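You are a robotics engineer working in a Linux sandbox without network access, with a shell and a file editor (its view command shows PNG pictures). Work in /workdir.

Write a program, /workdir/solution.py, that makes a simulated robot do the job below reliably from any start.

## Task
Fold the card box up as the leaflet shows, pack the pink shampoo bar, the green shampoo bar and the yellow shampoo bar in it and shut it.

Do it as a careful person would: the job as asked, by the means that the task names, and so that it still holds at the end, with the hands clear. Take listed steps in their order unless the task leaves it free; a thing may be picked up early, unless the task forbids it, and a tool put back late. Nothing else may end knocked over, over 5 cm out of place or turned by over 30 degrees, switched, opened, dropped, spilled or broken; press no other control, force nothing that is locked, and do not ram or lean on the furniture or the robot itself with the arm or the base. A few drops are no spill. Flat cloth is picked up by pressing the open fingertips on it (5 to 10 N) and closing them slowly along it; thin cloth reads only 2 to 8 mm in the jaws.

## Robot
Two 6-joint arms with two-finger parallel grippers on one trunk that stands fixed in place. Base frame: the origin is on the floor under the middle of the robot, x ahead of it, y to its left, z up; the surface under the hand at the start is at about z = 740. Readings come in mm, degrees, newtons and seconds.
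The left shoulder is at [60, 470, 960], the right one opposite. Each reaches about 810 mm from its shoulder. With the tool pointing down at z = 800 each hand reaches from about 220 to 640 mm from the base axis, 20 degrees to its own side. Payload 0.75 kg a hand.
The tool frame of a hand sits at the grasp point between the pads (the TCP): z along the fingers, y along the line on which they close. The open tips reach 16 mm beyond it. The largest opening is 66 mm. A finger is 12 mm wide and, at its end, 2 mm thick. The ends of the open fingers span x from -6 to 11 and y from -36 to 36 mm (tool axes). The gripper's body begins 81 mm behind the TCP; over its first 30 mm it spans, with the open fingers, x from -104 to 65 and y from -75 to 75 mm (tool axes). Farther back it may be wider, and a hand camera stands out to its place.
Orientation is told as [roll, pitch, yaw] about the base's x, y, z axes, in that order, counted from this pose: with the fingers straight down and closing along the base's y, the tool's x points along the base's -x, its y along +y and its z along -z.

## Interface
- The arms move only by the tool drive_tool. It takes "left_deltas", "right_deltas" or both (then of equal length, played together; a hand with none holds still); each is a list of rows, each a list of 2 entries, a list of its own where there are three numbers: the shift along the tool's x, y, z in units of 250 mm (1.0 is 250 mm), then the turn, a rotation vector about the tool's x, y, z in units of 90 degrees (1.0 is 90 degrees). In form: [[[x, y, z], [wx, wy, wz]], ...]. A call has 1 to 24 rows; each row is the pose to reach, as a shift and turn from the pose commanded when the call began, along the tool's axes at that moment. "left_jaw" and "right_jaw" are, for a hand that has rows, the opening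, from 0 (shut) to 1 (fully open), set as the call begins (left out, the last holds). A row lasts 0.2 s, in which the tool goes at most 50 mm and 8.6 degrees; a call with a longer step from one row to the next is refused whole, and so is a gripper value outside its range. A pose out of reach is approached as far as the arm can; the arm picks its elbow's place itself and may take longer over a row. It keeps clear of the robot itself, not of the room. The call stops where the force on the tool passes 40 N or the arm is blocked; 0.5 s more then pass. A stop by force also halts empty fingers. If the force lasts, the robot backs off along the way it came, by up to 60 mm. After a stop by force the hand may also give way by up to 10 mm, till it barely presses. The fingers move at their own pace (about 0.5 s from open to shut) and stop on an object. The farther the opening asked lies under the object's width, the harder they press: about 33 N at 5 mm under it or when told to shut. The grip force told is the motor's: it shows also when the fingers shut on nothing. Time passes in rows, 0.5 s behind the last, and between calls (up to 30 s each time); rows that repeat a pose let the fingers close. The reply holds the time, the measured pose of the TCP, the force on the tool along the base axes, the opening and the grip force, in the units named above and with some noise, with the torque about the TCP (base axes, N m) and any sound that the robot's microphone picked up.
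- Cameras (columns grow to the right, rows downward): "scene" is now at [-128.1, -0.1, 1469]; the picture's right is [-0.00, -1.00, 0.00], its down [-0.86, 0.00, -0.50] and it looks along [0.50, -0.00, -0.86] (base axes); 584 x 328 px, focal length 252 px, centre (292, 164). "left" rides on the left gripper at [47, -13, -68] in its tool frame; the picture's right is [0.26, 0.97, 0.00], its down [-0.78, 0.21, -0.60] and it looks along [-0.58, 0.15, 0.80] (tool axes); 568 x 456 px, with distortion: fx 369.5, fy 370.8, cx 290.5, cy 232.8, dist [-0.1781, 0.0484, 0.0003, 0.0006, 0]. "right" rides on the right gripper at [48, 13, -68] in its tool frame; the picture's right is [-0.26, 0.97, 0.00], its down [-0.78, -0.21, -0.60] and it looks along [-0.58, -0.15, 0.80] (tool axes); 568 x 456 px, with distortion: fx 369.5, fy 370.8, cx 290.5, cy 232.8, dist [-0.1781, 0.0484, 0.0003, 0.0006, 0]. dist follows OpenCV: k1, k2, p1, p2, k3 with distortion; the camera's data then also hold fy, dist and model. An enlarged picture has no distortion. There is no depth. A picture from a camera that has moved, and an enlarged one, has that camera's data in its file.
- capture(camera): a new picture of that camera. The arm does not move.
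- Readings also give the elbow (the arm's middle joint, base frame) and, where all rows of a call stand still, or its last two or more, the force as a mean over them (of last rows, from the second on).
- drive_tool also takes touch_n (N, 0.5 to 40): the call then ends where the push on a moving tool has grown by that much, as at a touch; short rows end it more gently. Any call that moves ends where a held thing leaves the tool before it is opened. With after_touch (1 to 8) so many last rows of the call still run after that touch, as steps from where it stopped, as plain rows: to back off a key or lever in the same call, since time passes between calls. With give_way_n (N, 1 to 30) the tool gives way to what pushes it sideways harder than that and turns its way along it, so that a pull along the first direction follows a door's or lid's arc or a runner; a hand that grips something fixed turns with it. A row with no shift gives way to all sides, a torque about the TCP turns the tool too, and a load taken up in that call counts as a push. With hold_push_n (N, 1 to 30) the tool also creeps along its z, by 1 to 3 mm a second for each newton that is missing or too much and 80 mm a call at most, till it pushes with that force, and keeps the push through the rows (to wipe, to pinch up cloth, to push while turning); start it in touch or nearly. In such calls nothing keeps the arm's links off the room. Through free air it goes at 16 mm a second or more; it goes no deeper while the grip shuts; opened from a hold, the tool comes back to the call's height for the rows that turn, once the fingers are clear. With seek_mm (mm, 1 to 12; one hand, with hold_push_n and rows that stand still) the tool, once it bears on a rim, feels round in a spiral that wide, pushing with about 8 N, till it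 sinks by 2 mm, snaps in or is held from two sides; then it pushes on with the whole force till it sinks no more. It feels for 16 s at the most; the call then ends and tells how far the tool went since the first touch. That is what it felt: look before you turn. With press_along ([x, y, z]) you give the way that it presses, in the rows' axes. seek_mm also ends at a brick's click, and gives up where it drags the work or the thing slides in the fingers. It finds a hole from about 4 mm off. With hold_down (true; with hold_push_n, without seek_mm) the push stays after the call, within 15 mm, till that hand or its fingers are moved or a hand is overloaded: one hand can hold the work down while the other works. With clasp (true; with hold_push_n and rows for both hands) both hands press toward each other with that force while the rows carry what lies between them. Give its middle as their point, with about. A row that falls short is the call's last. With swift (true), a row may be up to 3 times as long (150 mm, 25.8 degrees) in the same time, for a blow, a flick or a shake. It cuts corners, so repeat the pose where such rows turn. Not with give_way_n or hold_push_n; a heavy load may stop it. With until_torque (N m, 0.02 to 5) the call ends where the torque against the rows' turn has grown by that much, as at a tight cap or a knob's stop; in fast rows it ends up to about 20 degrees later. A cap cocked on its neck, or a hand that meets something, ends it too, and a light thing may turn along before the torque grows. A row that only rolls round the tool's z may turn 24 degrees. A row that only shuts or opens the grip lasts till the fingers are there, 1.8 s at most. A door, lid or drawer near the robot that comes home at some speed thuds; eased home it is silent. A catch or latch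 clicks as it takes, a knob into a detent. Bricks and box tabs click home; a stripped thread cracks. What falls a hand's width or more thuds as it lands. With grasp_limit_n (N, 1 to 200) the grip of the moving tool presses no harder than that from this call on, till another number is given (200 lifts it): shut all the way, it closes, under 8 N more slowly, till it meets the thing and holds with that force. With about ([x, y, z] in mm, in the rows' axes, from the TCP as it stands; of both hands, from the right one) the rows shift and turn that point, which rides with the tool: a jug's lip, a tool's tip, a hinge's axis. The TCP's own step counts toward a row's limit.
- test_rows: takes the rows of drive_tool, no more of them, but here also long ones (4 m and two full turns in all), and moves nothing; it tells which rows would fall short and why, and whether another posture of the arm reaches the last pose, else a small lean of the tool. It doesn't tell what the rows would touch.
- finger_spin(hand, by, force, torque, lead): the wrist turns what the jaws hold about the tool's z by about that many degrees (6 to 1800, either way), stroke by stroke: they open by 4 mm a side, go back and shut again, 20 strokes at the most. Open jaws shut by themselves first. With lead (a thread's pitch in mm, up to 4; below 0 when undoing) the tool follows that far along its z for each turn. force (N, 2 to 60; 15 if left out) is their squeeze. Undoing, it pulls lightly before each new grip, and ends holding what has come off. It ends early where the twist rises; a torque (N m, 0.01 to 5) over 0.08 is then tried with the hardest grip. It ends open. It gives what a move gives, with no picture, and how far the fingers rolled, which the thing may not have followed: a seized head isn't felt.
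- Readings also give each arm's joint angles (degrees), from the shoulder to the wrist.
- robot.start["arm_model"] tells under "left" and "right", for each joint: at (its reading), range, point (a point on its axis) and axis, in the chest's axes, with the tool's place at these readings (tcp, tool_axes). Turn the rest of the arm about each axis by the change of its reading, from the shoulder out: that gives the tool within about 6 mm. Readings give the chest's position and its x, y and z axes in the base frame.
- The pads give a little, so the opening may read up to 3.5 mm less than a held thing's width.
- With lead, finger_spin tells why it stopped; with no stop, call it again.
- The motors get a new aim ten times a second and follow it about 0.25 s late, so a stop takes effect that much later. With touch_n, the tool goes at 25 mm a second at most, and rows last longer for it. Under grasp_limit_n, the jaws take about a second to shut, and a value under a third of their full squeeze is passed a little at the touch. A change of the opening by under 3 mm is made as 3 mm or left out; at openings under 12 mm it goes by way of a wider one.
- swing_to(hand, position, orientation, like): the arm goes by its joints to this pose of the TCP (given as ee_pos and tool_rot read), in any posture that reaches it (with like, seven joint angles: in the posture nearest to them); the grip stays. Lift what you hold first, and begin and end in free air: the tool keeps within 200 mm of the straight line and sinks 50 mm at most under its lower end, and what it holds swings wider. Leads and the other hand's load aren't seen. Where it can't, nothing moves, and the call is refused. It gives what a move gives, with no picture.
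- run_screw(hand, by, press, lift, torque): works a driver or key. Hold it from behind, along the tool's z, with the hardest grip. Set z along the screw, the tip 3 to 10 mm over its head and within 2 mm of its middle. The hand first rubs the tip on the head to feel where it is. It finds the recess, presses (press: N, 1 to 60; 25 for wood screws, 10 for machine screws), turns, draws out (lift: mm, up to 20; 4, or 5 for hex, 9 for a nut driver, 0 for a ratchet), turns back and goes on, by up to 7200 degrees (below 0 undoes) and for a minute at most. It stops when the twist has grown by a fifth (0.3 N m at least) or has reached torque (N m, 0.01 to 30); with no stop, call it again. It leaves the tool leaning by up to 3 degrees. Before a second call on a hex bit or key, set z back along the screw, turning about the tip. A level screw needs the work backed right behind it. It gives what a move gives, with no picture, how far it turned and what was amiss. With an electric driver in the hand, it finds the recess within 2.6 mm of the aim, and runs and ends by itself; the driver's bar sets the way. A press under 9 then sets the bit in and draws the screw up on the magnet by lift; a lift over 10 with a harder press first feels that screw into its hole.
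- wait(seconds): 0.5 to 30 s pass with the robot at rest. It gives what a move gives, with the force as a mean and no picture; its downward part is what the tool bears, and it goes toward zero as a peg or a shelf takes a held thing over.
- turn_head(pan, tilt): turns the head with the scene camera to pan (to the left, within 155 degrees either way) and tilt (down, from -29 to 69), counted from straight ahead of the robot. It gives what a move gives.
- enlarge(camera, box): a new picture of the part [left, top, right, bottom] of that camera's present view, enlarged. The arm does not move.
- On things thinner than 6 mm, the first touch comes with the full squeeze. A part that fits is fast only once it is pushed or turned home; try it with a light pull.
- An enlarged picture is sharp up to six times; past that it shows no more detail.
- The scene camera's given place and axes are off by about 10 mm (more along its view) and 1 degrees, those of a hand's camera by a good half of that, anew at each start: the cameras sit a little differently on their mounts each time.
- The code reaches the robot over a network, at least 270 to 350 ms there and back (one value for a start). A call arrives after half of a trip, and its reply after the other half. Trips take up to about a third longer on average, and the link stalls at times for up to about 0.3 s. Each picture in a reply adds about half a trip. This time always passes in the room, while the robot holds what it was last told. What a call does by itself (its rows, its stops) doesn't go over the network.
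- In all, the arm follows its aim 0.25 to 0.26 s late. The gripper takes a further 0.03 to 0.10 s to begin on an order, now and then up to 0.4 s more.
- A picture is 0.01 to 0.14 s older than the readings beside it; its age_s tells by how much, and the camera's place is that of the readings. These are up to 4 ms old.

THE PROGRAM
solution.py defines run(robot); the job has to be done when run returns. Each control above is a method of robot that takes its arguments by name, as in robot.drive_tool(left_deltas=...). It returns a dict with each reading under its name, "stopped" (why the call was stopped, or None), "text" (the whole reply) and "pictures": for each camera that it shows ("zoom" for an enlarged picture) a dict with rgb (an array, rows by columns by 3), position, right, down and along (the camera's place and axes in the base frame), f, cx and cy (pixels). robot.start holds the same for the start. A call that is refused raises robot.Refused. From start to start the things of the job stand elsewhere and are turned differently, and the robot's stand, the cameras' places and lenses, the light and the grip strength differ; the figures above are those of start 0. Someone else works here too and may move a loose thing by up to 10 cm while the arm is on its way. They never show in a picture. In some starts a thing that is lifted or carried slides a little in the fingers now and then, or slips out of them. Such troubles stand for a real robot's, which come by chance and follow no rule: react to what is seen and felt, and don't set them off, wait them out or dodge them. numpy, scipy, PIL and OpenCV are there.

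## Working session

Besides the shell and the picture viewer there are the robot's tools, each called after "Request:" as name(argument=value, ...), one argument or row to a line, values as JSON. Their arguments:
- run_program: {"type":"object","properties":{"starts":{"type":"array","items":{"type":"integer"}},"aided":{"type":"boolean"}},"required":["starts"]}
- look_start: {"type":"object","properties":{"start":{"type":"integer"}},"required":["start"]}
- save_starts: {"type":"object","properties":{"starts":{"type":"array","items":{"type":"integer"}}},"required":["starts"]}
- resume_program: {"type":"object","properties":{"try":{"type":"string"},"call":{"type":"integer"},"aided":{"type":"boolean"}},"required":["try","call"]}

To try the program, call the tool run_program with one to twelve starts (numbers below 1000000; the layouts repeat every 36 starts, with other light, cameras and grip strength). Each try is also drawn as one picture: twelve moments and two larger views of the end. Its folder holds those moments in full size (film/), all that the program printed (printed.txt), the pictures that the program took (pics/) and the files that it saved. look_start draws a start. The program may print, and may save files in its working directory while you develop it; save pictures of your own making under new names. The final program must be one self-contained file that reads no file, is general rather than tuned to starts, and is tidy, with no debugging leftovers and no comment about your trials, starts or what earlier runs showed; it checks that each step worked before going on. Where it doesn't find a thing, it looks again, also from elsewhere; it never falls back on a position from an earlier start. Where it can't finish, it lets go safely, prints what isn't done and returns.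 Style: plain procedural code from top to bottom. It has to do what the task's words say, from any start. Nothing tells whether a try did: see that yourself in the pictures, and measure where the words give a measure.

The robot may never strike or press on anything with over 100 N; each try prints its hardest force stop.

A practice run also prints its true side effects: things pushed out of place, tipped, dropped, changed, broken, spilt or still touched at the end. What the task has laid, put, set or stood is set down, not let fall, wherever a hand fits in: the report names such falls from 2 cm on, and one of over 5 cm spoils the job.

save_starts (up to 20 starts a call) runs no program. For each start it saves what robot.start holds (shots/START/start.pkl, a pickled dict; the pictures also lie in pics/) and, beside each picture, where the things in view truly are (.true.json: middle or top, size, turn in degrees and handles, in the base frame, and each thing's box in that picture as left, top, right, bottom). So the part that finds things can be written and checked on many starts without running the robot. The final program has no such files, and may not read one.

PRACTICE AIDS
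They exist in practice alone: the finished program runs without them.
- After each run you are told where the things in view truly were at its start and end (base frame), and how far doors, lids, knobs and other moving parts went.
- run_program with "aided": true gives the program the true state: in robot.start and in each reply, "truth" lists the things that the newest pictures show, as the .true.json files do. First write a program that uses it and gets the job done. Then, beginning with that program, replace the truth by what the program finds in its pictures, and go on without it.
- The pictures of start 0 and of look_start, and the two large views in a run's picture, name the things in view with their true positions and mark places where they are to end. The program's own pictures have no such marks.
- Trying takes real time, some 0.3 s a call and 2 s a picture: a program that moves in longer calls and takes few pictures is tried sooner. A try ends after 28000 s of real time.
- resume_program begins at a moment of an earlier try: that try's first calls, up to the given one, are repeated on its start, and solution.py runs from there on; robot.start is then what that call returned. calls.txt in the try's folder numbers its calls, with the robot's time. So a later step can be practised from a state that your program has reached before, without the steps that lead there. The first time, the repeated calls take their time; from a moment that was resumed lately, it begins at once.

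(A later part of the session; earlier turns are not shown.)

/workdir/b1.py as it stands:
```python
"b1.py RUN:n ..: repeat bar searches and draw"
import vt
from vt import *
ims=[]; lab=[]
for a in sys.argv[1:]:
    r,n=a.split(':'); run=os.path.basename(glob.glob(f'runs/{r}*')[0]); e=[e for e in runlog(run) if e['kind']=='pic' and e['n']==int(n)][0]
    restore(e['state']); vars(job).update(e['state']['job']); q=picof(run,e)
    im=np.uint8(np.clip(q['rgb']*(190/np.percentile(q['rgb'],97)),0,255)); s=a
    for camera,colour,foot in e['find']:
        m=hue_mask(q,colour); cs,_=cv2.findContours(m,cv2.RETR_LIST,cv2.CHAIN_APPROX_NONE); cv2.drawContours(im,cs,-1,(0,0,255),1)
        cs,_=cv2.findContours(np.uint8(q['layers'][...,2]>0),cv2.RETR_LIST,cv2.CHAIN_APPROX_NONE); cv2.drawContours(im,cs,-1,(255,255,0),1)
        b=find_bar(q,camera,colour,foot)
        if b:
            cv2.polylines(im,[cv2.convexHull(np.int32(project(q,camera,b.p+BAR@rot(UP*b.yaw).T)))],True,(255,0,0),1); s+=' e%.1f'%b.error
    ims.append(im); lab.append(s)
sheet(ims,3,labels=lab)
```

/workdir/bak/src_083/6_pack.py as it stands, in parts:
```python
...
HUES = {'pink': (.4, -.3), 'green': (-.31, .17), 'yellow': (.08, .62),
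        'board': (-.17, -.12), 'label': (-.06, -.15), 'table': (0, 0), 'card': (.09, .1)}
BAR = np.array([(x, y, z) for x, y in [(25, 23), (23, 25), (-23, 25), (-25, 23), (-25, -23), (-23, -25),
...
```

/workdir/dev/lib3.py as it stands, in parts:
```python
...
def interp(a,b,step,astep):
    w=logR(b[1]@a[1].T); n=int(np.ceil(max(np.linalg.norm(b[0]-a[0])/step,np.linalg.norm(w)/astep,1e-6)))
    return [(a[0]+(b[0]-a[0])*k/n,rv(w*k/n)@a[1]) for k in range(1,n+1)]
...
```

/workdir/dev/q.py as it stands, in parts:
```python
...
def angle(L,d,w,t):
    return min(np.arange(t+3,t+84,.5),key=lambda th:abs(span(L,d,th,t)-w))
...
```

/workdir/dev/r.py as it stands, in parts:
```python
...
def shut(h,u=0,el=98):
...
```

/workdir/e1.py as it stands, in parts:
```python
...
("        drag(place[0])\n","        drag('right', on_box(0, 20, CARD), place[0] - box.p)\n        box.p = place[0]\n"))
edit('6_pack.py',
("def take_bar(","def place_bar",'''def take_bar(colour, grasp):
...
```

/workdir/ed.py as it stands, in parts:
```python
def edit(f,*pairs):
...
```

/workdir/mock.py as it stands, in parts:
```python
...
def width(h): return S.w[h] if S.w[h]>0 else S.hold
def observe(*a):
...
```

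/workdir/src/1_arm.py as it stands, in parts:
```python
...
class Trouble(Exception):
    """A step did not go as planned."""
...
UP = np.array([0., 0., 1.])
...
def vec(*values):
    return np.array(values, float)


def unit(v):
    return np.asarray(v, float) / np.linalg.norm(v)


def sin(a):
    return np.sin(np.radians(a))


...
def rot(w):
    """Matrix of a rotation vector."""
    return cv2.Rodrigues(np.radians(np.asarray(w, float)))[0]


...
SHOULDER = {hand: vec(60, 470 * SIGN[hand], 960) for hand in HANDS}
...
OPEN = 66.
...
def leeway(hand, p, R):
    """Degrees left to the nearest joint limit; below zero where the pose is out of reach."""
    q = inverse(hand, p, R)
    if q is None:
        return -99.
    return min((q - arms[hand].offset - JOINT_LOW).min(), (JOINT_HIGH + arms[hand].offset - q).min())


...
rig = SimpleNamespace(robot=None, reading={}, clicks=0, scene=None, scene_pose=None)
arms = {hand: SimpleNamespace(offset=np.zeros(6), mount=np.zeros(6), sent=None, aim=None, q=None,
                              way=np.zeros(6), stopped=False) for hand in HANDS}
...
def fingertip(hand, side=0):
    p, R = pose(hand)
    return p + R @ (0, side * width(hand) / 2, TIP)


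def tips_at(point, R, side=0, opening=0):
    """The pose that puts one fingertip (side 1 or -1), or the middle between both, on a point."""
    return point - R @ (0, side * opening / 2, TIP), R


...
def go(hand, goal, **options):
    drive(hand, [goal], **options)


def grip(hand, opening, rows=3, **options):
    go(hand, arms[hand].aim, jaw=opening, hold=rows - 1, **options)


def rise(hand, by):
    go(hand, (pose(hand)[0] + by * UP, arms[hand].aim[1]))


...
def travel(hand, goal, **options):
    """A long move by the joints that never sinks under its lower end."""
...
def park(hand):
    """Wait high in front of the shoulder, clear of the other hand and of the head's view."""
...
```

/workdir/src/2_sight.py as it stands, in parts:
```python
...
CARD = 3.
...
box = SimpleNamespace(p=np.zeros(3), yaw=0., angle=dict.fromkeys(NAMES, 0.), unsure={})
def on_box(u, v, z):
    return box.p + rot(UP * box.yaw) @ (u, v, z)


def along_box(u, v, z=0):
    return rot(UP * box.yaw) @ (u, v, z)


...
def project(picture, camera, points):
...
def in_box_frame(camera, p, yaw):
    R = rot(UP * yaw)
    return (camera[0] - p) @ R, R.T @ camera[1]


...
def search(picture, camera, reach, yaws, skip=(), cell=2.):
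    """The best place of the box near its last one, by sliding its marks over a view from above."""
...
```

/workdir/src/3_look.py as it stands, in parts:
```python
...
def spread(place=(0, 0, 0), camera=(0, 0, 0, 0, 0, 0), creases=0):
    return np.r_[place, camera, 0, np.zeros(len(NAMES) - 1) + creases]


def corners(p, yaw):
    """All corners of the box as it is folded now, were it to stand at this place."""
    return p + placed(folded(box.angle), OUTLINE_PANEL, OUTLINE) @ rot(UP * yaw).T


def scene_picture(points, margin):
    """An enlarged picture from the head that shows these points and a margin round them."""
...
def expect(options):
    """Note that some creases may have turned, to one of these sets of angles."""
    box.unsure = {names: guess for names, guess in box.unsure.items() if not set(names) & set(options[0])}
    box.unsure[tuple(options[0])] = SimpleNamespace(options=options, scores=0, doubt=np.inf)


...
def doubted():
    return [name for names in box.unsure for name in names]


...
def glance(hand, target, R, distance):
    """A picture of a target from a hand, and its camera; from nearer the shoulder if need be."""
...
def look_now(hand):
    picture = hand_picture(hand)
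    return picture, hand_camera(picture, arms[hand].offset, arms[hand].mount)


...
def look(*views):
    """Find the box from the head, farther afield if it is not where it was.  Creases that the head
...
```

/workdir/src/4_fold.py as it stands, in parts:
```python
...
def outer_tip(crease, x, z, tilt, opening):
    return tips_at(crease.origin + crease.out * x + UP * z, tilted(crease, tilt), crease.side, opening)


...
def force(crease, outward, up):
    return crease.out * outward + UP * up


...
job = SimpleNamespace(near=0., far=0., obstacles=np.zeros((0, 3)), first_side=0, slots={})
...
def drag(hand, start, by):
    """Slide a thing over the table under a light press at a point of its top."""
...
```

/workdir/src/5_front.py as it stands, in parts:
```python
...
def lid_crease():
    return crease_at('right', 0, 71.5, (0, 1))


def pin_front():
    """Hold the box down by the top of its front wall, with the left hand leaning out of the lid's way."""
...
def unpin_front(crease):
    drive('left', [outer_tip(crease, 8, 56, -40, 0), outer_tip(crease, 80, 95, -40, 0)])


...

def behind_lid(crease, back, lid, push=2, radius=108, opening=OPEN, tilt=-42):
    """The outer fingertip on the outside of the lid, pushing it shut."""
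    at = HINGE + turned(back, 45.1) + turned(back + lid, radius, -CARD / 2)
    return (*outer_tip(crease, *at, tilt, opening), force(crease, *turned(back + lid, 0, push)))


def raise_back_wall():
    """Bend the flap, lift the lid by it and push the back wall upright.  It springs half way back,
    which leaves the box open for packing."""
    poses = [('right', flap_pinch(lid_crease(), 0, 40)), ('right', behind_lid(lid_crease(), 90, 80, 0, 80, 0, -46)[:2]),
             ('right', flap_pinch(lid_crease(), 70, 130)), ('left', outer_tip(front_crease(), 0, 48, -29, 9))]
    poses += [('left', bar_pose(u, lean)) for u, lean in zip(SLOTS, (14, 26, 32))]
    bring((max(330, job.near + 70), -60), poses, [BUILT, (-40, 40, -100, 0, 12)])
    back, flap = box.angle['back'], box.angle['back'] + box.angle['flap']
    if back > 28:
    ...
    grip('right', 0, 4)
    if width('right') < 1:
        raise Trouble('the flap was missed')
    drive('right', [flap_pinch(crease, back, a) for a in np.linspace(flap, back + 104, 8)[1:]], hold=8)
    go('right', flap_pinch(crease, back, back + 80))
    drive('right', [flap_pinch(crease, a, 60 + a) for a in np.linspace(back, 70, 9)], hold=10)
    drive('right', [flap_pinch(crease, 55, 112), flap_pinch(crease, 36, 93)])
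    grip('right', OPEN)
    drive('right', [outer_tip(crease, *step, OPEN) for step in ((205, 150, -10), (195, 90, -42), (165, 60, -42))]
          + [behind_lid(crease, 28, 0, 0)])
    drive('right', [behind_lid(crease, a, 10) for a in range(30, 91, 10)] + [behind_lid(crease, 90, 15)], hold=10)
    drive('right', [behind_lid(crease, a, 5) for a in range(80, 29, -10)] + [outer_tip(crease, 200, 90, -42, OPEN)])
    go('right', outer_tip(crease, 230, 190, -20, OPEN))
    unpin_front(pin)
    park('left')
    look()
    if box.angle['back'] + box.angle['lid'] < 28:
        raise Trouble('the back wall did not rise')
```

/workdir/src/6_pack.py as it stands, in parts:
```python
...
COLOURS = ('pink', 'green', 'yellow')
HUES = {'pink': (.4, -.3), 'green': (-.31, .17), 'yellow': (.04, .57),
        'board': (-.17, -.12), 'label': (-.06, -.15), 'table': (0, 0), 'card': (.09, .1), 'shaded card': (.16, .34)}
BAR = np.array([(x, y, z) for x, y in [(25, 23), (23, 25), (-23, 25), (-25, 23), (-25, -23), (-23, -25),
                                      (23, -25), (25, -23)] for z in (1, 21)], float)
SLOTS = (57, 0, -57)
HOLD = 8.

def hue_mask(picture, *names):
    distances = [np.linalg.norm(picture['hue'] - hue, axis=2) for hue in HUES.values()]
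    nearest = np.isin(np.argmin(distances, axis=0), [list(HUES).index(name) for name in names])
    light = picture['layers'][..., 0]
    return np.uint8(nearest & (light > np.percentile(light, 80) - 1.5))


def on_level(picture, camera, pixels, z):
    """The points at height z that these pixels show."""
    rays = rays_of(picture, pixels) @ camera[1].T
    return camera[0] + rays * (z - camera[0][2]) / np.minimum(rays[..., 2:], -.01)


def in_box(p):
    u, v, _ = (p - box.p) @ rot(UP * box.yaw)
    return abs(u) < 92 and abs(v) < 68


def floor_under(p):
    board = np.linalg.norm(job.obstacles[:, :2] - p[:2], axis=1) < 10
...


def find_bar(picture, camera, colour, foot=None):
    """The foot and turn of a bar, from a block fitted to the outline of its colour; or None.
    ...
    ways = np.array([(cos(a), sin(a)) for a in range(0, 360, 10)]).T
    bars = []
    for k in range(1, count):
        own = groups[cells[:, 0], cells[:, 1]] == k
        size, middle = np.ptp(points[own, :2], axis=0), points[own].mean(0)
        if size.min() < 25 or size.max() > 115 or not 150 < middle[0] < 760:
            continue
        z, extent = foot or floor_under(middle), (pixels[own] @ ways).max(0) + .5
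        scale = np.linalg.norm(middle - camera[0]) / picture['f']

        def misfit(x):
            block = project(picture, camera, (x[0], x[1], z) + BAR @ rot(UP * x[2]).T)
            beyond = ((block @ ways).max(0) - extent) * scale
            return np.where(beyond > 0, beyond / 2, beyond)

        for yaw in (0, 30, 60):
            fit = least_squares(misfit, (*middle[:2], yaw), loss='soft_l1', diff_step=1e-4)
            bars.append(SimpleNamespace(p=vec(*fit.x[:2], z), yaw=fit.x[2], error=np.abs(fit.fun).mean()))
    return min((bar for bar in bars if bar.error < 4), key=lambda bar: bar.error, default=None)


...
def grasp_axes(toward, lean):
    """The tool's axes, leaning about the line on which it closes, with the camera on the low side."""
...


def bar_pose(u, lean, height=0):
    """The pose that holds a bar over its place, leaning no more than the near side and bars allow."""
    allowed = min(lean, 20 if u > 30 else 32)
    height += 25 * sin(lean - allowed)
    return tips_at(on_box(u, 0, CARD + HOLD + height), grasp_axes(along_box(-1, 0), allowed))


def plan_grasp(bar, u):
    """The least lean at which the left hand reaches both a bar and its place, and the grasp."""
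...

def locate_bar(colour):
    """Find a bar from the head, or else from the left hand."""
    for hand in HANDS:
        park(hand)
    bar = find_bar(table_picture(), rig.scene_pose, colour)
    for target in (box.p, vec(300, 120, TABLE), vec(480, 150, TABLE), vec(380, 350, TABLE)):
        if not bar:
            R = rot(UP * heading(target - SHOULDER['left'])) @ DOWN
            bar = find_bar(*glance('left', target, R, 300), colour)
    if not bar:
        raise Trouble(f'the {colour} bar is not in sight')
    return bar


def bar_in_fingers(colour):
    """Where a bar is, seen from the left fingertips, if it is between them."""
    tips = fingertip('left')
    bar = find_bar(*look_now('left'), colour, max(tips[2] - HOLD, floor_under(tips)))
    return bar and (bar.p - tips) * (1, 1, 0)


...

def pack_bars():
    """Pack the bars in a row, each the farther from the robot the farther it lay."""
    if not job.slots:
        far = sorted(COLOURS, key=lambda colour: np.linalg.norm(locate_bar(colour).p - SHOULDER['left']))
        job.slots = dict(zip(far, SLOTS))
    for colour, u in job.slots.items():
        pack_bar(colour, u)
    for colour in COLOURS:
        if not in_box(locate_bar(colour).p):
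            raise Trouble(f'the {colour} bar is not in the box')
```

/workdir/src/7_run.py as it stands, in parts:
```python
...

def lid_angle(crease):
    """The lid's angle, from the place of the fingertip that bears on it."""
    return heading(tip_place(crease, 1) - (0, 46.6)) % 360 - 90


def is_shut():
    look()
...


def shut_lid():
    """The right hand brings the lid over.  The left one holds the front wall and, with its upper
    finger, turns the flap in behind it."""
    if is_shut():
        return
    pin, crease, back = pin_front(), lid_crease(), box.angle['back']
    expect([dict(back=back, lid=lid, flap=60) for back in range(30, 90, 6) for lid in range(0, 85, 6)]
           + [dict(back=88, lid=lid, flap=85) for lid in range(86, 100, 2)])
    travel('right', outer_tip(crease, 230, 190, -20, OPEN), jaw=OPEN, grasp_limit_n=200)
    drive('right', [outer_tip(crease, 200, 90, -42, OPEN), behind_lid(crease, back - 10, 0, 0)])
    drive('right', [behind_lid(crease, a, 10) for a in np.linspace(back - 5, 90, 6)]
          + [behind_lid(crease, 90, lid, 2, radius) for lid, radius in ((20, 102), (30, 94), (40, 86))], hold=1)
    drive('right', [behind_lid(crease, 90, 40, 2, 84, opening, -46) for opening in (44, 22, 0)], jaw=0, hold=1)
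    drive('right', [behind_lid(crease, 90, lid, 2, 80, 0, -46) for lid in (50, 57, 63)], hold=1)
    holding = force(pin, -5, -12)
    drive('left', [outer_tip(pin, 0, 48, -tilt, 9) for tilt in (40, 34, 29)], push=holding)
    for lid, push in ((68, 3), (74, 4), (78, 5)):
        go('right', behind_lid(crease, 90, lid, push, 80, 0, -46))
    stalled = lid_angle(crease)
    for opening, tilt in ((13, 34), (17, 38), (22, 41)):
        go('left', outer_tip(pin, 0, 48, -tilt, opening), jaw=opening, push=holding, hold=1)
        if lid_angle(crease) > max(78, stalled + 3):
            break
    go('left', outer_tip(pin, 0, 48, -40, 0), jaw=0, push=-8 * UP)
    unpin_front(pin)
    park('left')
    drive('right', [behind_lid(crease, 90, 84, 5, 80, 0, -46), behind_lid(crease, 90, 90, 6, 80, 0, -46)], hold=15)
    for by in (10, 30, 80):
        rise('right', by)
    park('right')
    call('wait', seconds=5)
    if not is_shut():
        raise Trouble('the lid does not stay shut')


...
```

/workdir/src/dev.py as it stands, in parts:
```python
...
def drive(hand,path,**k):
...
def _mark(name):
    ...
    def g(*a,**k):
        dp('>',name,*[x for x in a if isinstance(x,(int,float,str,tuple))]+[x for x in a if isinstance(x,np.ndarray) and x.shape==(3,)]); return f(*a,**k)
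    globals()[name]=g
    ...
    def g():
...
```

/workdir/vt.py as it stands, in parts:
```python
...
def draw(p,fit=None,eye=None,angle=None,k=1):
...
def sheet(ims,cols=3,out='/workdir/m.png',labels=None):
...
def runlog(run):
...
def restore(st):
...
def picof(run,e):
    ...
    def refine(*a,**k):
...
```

View /workdir/m.png

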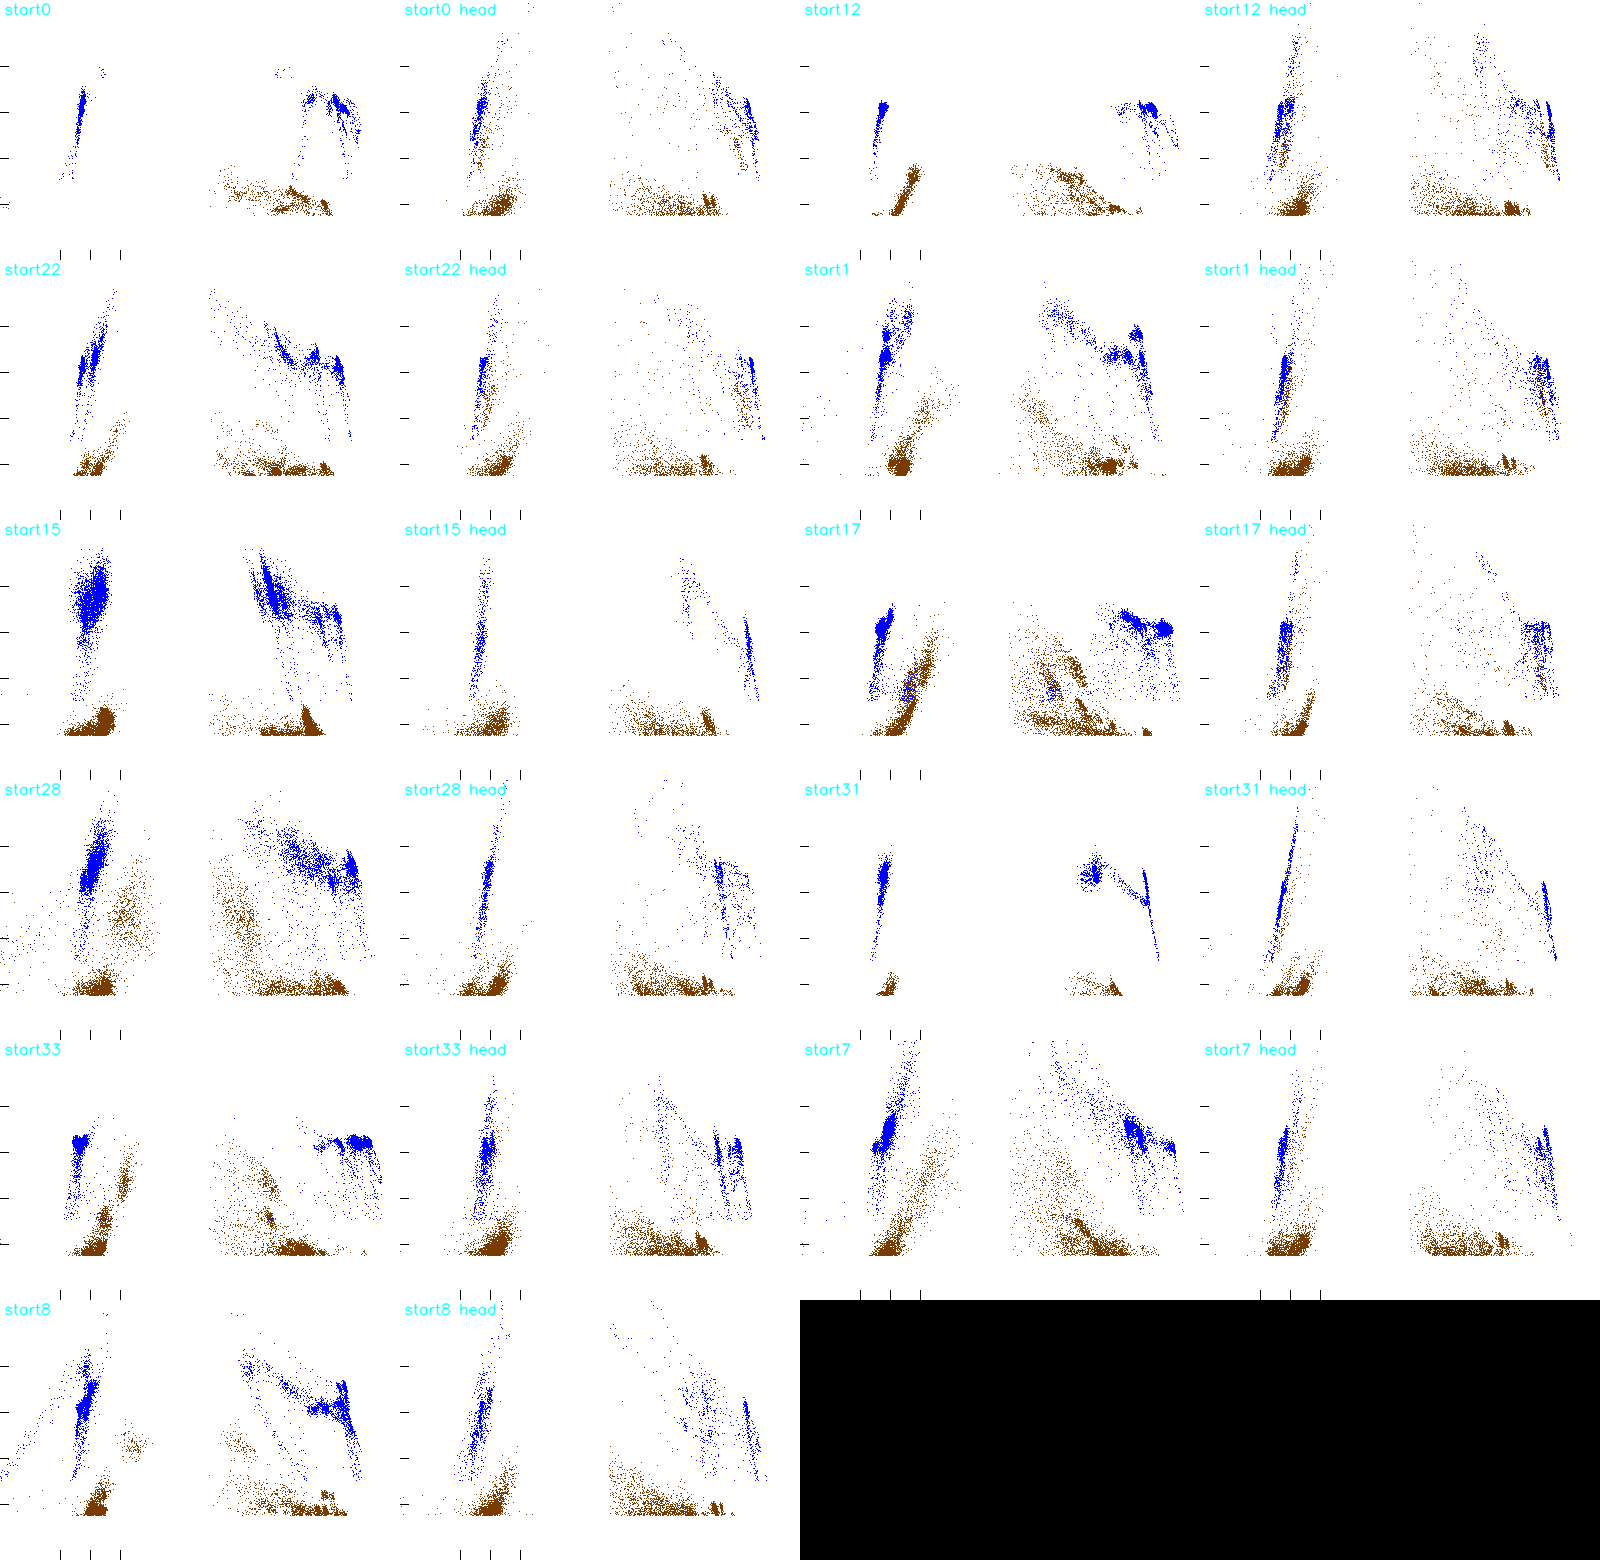

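```bash
cd /workdir; export OMP_NUM_THREADS=1 OPENBLAS_NUM_THREADS=1; cp -r src bak/src_084; cat ed.py; cat > /tmp/e.py <<'E'
import sys; sys.path.insert(0,'/workdir')
from ed import edit
edit('6_pack.py',
(""" 'card': (.09, .1), 'shaded card': (.16, .34)}""",""" 'card': (.09, .1)}"""),
("SLOTS = (57, 0, -57)","SLOTS = (54, 0, -55)"),
('def hue_mask(','def on_level(','''def hue_mask(picture, *names):
    """Where one of these is the nearest hue.  Card in deep shade is nearly yellow, but darker and redder."""
    hue, light = picture['hue'], picture['layers'][..., 0]
    light = light - np.percentile(light, 80)
    distances = {name: np.linalg.norm(hue - usual, axis=2) for name, usual in HUES.items()}
    distances['yellow'][hue @ (-1.2, 1) + .3 * light < .2] = np.inf
    nearest = np.argmin(list(distances.values()), axis=0)
    return np.uint8(np.isin(nearest, [list(HUES).index(name) for name in names]) & (light > -1.5))


'''),
('''        def misfit(x):
            block''','''        for yaw in (0, 30, 60):''','''        unhidden = BAR[:, 2] > (11 if in_box(middle) and not foot else 0)

        def misfit(x):
            block = project(picture, camera, (x[0], x[1], z) + BAR @ rot(UP * x[2]).T) @ ways - extent
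            return scale * (block.max(0).clip(max=0) + block[unhidden].max(0).clip(min=0) / 2)

'''),
("""/ picture['f']

        unhidden""","""/ picture['f']
        unhidden"""),
('def bar_in_fingers(','def pack_bars(','''def bar_in_fingers(colour, foot):
    """Where a bar with its foot at this height is, seen from the left fingertips."""
    bar = find_bar(*look_now('left'), colour, foot)
    return bar and (bar.p - fingertip('left')) * (1, 1, 0)


def holds_bar():
    return 42 < width('left') < 55


def take_bar(colour, grasp):
    """Grip a bar by its sides, unless it is no longer where it was."""
    p, R = grasp
    travel('left', (p - 70 * R[:, 2], R), jaw=OPEN, grasp_limit_n=15)
    go('left', grasp, step=20, hold=1)
    offset = bar_in_fingers(colour, floor_under(fingertip('left')))
    if offset is None or np.linalg.norm(offset) > 9:
        return False
    grip('left', 0, 6)
    return holds_bar()


def place_bar(colour, u, lean):
    """Carry a held bar low over the table and lift it over the wall.  It goes down clear of its
    neighbour, then up to that and onto the base."""
    (p, R), tips = arms['left'].aim, fingertip('left')
    held_at, clear = tips[2] - floor_under(tips), u - 6 * (u < 30)
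    over, R_over = bar_pose(clear, lean, 52)
    go('left', (p + 30 * R[:, 2] / R[2, 2], R))
    if not in_box(p):
        before = over + along_box(0, -120)
        if (p - before) @ along_box(0, -1) > 0:
            travel('left', (vec(*before[:2], p[2] + 30), R_over))
        go('left', (vec(*arms['left'].aim[0][:2], over[2]), arms['left'].aim[1]))
        if not holds_bar():
            return
        travel('left', (over, R_over))
    go('left', bar_pose(clear, lean, 28), hold=1)
    if not holds_bar():
        return
    offset = bar_in_fingers(colour, fingertip('left')[2] - held_at)
    shift = 0 if offset is None else np.clip(offset @ along_box(1, 0), -14, 14)
    steps = [bar_pose(at - shift, lean, height)[0] for at, height in ((clear, 28), (clear, 7), (u, 7), (u, 0))]
    drive('left', [(step, R_over) for step in steps], push=-UP, step=10, hold=1)


def pack_bar(colour, u):
    """Put a bar in its place, and again until it is seen there."""
    for attempt in range(8):
        bar = locate_bar(colour)
        park('left')
        look()
        if np.all(np.abs((bar.p - on_box(u, 0, 0)) @ rot(UP * box.yaw))[:2] < (4.5 + attempt, 20)):
            return
        if not in_box(bar.p):
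            bar = find_bar(*glance('left', bar.p, plan_grasp(bar, u)[1][1], 230), colour)
        if not bar:
            continue
        lean, grasp = plan_grasp(bar, u)
        if leeway('left', *grasp) < 2 and not in_box(bar.p):
            drag('left', bar.p + 22 * UP, 75 * unit((job.obstacles.mean(0) - bar.p) * (1, 1, 0)))
            continue
        if take_bar(colour, grasp):
            try:
                place_bar(colour, u, lean)
            except Trouble:
                rise('left', 25)
                drive('left', [(vec(*grasp[0][:2], arms['left'].aim[0][2]), grasp[1]), grasp], hold=1)
        grip('left', 60)
        rise('left', 90)
    raise Trouble(f'the {colour} bar is not in its place')


'''))
edit('5_front.py',
("push=2, radius=108,","push=2, radius=116,"),
('def raise_back_wall(','def raise_back_wall(','''def astride_flap(crease, back, lid):
    """A straight way in behind the lid for the open fingers, one on either side of the flap."""
    p, R, _ = behind_lid(crease, back - 8, lid)
    return [(p - 95 * R[:, 2], R), (p, R)]


'''),
("""    drive('right', [outer_tip(crease, *step, OPEN) for step in ((205""","    unpin_front(pin)\n    park('left')\n    look()",
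"""    rise('right', 45)
    way_in = astride_flap(crease, 32, 0)
    drive('right', way_in + [behind_lid(crease, a, 10) for a in range(30, 91, 10)] + [behind_lid(crease, 90, 15)], hold=10)
    drive('right', [behind_lid(crease, a, 5) for a in range(80, 29, -10)] + way_in[::-1])
"""))
edit('7_run.py',
("def lid_angle(","def lid_angle(","SHUT = dict(back=87.5, lid=94, flap=85)\n\n\n"),
("def shut_lid(","    holding = force(",'''def bring_lid_over(crease, back, lid):
    """Push back wall and lid up until the flap has come out from between the fingers, and on with them shut."""
    hover, start = astride_flap(crease, back, lid)
    walls = [(min(90, total - lid - 10), total) for total in np.linspace(min(130, back + lid + 5), 130, 10)]
    path = [behind_lid(crease, wall, total - wall, 2, np.interp(total, (110, 120, 130), (116, 108, 92)))
            for wall, total in walls]
    wall = walls[-1][0]
    travel('right', hover, jaw=OPEN, grasp_limit_n=200)
    drive('right', [start] + path, hold=1)
    drive('right', [behind_lid(crease, wall, 130 - wall, 2, 88, opening, -46) for opening in (44, 22, 0)], jaw=0, hold=1)
    drive('right', [behind_lid(crease, 90, angle, 2, 80, 0, -46) for angle in (50, 57, 63)], hold=1)


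def shut_lid():
    """The right hand brings the lid over.  The left one holds the front wall and, with its upper
    finger, turns the flap in behind it."""
    if is_shut():
        return
    pin, crease = pin_front(), lid_crease()
    expect([dict(back=back, lid=lid, flap=60) for back in range(30, 90, 6) for lid in range(0, 85, 6)] + [SHUT])
    bring_lid_over(crease, box.angle['back'], box.angle['lid'])
'''),
("""    for by in (10, 30, 80):""","""    box.angle.update(SHUT)
    for by in (10, 30, 80):"""))
edit('dev.py',("if isinstance(x,(int,float,str,tuple))]","if isinstance(x,(int,float,str)) or isinstance(x,tuple) and isinstance(x[0],str)]"))
E
python3 /tmp/e.py; python3 build.py dev tries=5; cat > b3.py <<'E'
"b3.py RUN: bar fits against truth, less the frame offset; summary by kind"
from vt import *
K={}
for run in sorted(os.path.basename(r) for a in sys.argv[1:] for r in glob.glob(f'runs/{a}*')):
    seen=set()
    for e in runlog(run):
        if e['kind']=='pic' and 'find' in e and e['bars']:
            restore(e['state']); vars(job).update(e['state']['job']); q=None
            for camera,colour,foot in e['find']:
                key=(e['cam'],colour,foot is None,str([np.round(t['centre'],-0) for t in e['bars']]))
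                if key in seen or not len(job.obstacles): continue
                seen.add(key); q=q or picof(run,e); off=np.r_[box.p[:2]-e['T']['card box']['centre'][:2],0]
                if foot: foot=min(e['bars'],key=lambda t:np.linalg.norm(t['centre']-camera[0]))['centre'][2]-11
                b=find_bar(q,camera,colour,foot)
                if not b: print(run,e['n'],e['cam'],colour,foot,'MISS'); continue
                t=min(e['bars'],key=lambda t:np.linalg.norm(b.p-t['centre'])); d=np.r_[(b.p-off-t['centre'])[:2],(b.yaw-t['yaw']+45)%90-45,b.error]
                K.setdefault((e['cam'],'held' if foot else 'free','box' if in_box(b.p) else 'out'),[]).append((d,run[4:],e['n'],colour))
for k,v in K.items():
    D=np.array([x[0] for x in v]); print(k,len(v),'mean',D.mean(0),'sd',D.std(0))
    for x in sorted(v,key=lambda x:-np.linalg.norm(x[0][:3]))[:3]: print('     ',*x)
E
python3 b3.py 084
```

```text
def edit(f,*pairs):
    "pairs: (old,new) or (from,upto,new)"
    s=open('/workdir/src/'+f).read()
    for p in pairs:
        if len(p)==3:
            assert s.count(p[0])==1,(f,p[0],s.count(p[0]))
            a=s.index(p[0]); b=s.index(p[1],a) if p[1] else len(s); s=s[:a]+p[2]+s[b:]
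        else:
            assert s.count(p[0])==1,(f,p[0],s.count(p[0])); s=s.replace(*p)
    open('/workdir/src/'+f,'w').write(s)
1910 lines
084_start1 720 left yellow 743.0 MISS
084_start15 986 left yellow 743.0 MISS
084_start15 1000 left yellow 743.0 MISS
084_start15 1017 left yellow 743.0 MISS
084_start15 1031 left yellow 743.0 MISS
084_start28 821 left yellow 743.0 MISS
084_start28 897 left yellow 743.0 MISS
084_start33 819 left pink 743.0 MISS
084_start33 837 left pink 743.0 MISS
084_start7 723 left pink 743.0 MISS
084_start7 741 left pink 743.0 MISS
084_start7 759 left pink 743.0 MISS
('zoom', 'free', 'out') 40 mean [ 1.1 -0.6  0.2  1.2] sd [2.3 1.6 2.4 0.5]
      [ 3.2 -2.   8.3  1.7] start8 630 yellow
      [ 3.9 -4.1 -5.8  1.3] start33 806 pink
      [-4.   3.2  2.6  1.2] start17 672 pink
('left', 'free', 'out') 24 mean [-0.9 -0.7  0.6  0.7] sd [2.4 1.7 0.9 0.3]
      [-5.   2.7  0.4  0.7] start28 688 pink
      [-5.  -1.6  0.4  0.8] start17 678 yellow
      [-4.2  2.4  0.9  0.7] start28 677 pink
('left', 'held', 'out') 23 mean [-1.5 -0.1  1.1  0.5] sd [2.2 1.8 1.5 0.2]
      [-1.6  2.9  6.7  1.1] start15 979 yellow
      [-4.8  4.  -0.5  1.1] start28 680 pink
      [-5.2 -1.2  1.2  0.5] start17 681 yellow
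('left', 'held', 'box') 40 mean [ 0.9 -0.1 -1.9  0.5] sd [4.6 1.7 9.7 0.3]
      [ 23.6   6.2 -37.2   1. ] start28 930 yellow
      [ 11.3   3.9 -35.1   1.4] start28 867 yellow
      [  8.6   4.3 -35.    1.5] start28 893 yellow
('zoom', 'free', 'box') 53 mean [-1.5 -0.2  0.1  0.3] sd [2.  0.8 1.2 0.3]
      [-6.2 -0.4  0.2  0.6] start15 993 yellow
      [-5.4 -0.7 -1.2  0.3] start1 727 yellow
      [-4.1  0.1 -3.2  0.2] start1 745 yellow
('left', 'free', 'box') 43 mean [-1.8 -1.   1.1  0.3] sd [1.6 0.9 0.9 0.2]
      [-4.7 -1.8  2.5  0.2] start1 749 yellow
      [-4.  -1.1  2.8  0.2] start15 997 yellow
      [-3.9 -2.9  1.3  0.1] start1 731 yellow
```

```bash
cd /workdir; export OMP_NUM_THREADS=1 OPENBLAS_NUM_THREADS=1; python3 b1.py 084_start28:930 084_start28:867 084_start28:821 084_start15:993 084_start1:727 084_start1:749; python3 - <<'E'
from PIL import Image
im=Image.open('/workdir/m.png'); W,H=im.size; w=W//3; h=H//2
o=im.copy()
for k in (0,1):
    c=im.crop((k*w+290,h+110,k*w+440,h+250)).resize((w,h),Image.BICUBIC); o.paste(c,(k*w,h))
o.resize((W*3//4,H*3//4)).save('/workdir/m.png')
E
```

```text
(no output)
```

View /workdir/m.png

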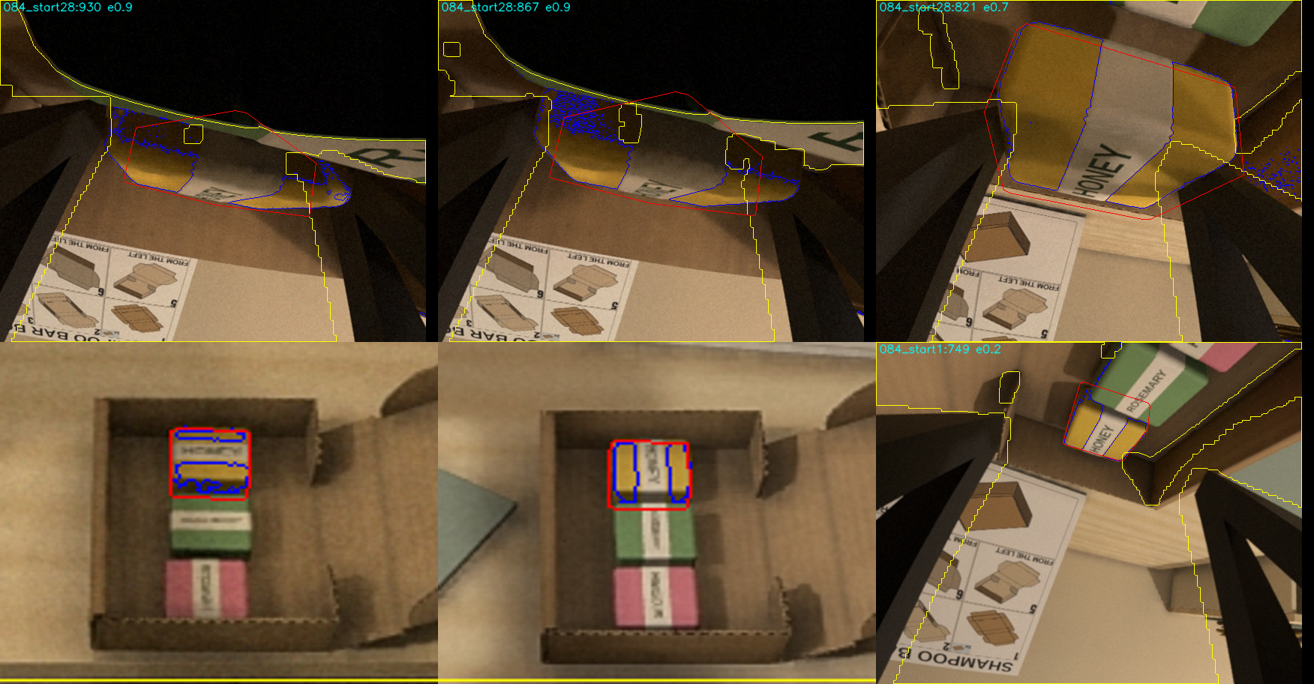

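```bash
cd /workdir; export OMP_NUM_THREADS=1 OPENBLAS_NUM_THREADS=1; cat > /tmp/e.py <<'E'
import sys; sys.path.insert(0,'/workdir')
from ed import edit
edit('6_pack.py',
('def bar_pose(','def locate_bar(','''def lean_in_box(u):
    """How far the hand may lean in the box, with the near side and the other bars under it."""
    return 20 if u > 30 else 32


def bar_pose(u, lean, height=0):
    """The pose that holds a bar over its place."""
    allowed = min(lean, lean_in_box(u))
    height += 25 * sin(lean - allowed)
    return tips_at(on_box(u, 0, CARD + HOLD + height), grasp_axes(along_box(-1, 0), allowed))


def plan_grasp(bar, u):
    """The least lean at which the left hand reaches both a bar and its place, and the grasp."""
    ways = []
    for lean, k in itertools.product(range(0, 45, 4), range(4)):
        toward = rot(UP * (bar.yaw + 90 * k)) @ (1, 0, 0)
        grasp = tips_at(bar.p + HOLD * UP, grasp_axes(toward, lean))
        room = min(4, leeway('left', *grasp), leeway('left', *bar_pose(u - 8, lean)))
        if not in_box(bar.p) or toward @ along_box(-1, 0) > .7 and lean <= lean_in_box(in_box_axes(bar.p)[0]):
            ways.append((20 * room - lean + 10 * toward @ unit(bar.p - SHOULDER['left']), lean, grasp))
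    return max(ways, key=lambda way: way[0])[1:]


'''),
('''def in_box(p):
    u, v, _ = (p - box.p) @ rot(UP * box.yaw)
    return abs(u) < 92 and abs(v) < 68
''','''def in_box_axes(p):
    return (p - box.p) @ rot(UP * box.yaw)


def in_box(p):
    return np.all(np.abs(in_box_axes(p)[:2]) < (92, 68))
'''),
('''        if np.all(np.abs((bar.p - on_box(u, 0, 0))''','''        lean, grasp = plan_grasp(bar, u)
        if leeway''','''        if in_box(bar.p):
            bar = find_bar(scene_picture(corners(box.p, box.yaw), 20), rig.scene_pose, colour)
        else:
            bar = find_bar(*glance('left', bar.p, plan_grasp(bar, u)[1][1], 230), colour)
        if not bar:
            continue
        if np.all(np.abs(in_box_axes(bar.p)[:2] - (u, 0)) < (5 + attempt, 20)):
            return
'''))
E
python3 /tmp/e.py; cat > b4.py <<'E'
"b4.py RUN: bars in the box from the head's box pictures; shut check"
from vt import *
E=[]
for run in sorted(os.path.basename(r) for a in sys.argv[1:] for r in glob.glob(f'runs/{a}*')):
    seen=set(); step=0
    for e in runlog(run):
        if e['kind']=='step': step=e['k']
        if e['kind']=='pic' and e['cam']=='zoom' and 'observe' in e and step>=10:
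            restore(e['state']); vars(job).update(e['state']['job']); q=picof(run,e); B=e['T']['card box']; T=e['T']
            if T['back wall']['now']>80 and step==11:
                if not box.unsure: continue
                box.angle.update(SHUT); expect([dict(back=back, lid=lid, flap=60) for back in range(30, 90, 6) for lid in range(0, 85, 6)] + [SHUT])
                vt_p,yaw=search(q,rig.scene_pose,20,box.yaw+np.linspace(-1,1,9)*8,doubted()); g=list(box.unsure.values())[-1]
                ok=observe(q,rig.scene_pose,vt_p,yaw,(8,8,3),(.5,.5,.5,.02,.02,.02)); s=g.scores
                print(run,e['n'],ok,(box.p-B['centre'])[:2].round(),[round(box.angle[k]) for k in SHUT],'shut %.0f best other %.0f'%(s[-1],s[:-1].max()),g.options[s[:-1].argmax()],list(box.unsure)); continue
            key=str([np.round(t['centre']) for t in e['bars']])
            if key in seen or step>10: continue
            seen.add(key); observe(q,*e['observe'])
            for colour in COLOURS:
                b=find_bar(q,rig.scene_pose,colour)
                if b and in_box(b.p):
                    t=min(e['bars'],key=lambda t:np.linalg.norm(b.p-t['centre'])); tu=(vec(*t['centre'])-B['centre'])@rot(UP*B['yaw'])
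                    E.append((colour,round(tu[0]/55),*(in_box_axes(b.p)-tu)[:2]))
for c in COLOURS:
    for k in (1,0,-1):
        D=np.array([e[2:] for e in E if e[:2]==(c,k)])
        if len(D): print(c,k,len(D),D.mean(0),D.std(0),np.abs(D).max(0))
E
python3 b4.py 084
```

```text
084_start1 784 True [-1. -3.] [89, 92, 84] shut 32 best other -12 {'back': 84, 'lid': 24, 'flap': 60} []
084_start15 1076 True [-0.  2.] [89, 92, 85] shut 34 best other 1 {'back': 84, 'lid': 18, 'flap': 60} []
084_start33 883 True [ 2. -2.] [88, 92, 85] shut 27 best other 1 {'back': 84, 'lid': 72, 'flap': 60} []
084_start7 805 True [ 1. -6.] [36, 83, 60] shut -8 best other 15 {'back': 36, 'lid': 84, 'flap': 60} []
084_start7 836 True [ 2. -2.] [88, 93, 84] shut 27 best other 1 {'back': 30, 'lid': 72, 'flap': 60} []
pink 1 25 [2.1 0.3] [0.6 0.6] [3.4 1.2]
pink -1 5 [1.5 1.3] [0.6 0.5] [2.3 2.1]
green 0 26 [2.7 0.8] [0.7 0.5] [3.7 1.4]
yellow 1 11 [0.7 0.6] [1.4 0.3] [3. 1.]
yellow -1 9 [3.8 0.9] [0.7 0.4] [4.9 1.6]
```

```bash
cd /workdir; export OMP_NUM_THREADS=1 OPENBLAS_NUM_THREADS=1; sed -i 's/for z in (1, 21)\], float)/for z in (1, 19)], float)/' src/6_pack.py; cat > t18.py <<'E'
from vt import *
ims=[]
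for run,n in (('084_start7',805),('084_start33',883)):
    e=[e for e in runlog(run) if e['kind']=='pic' and e['n']==n][0]; restore(e['state']); q=picof(run,e); B=e['T']['card box']
    box.angle.update(SHUT); expect([dict(back=back, lid=lid, flap=60) for back in range(30, 90, 6) for lid in range(0, 85, 6)] + [SHUT])
    print(box.p-B['centre'],box.yaw-B['yaw'],{k:round(v) for k,v in box.angle.items()})
    ims.append(draw(q,None,in_box_frame(rig.scene_pose,box.p,box.yaw),box.angle))
    p,yaw=search(q,rig.scene_pose,20,box.yaw+np.linspace(-1,1,9)*8,doubted()); print('search',p-B['centre'],yaw-B['yaw'])
    fit=refine(q,rig.scene_pose,p,yaw,box.angle,spread((8,8,3),(.5,.5,.5,.02,.02,.02),1.5),doubted()); print(fit.p-B['centre'],fit.quality); ims.append(draw(q,fit))
    ims.append(np.uint8(np.clip(q['rgb']*(190/np.percentile(q['rgb'],97)),0,255)))
sheet([cv2.resize(i[:,140:450],None,fx=1.5,fy=1.5) for i in ims],3)
E
python3 t18.py
```

```text
[ 0.6 -1.3 -1. ] -0.2674559984378959 {'base': 0, 'front': 89, 'top': 82, 'inner': 97, 'back': 88, 'lid': 94, 'flap': 85, ('side', 1): 88, ('wing', 1): 93, ('front ear', 1): 90, ('back ear', 1): 89, ('side', -1): 89, ('wing', -1): 95, ('front ear', -1): 89, ('back ear', -1): 89}
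search [-1.4 -9.3 -1. ] -0.2674559984378959
[ 1.2 -6.7 -1. ] 0.6171428571428571
[  1.4 -12.8  -2. ] 356.7092108170534 {'base': 0, 'front': 88, 'top': 82, 'inner': 97, 'back': 88, 'lid': 94, 'flap': 85, ('side', 1): 89, ('wing', 1): 94, ('front ear', 1): 89, ('back ear', 1): 90, ('side', -1): 88, ('wing', -1): 93, ('front ear', -1): 90, ('back ear', -1): 89}
search [ 1.4 -4.8 -2. ] 362.7092108170534
[ 2.5 -2.  -2. ] 0.9224137931034483
```

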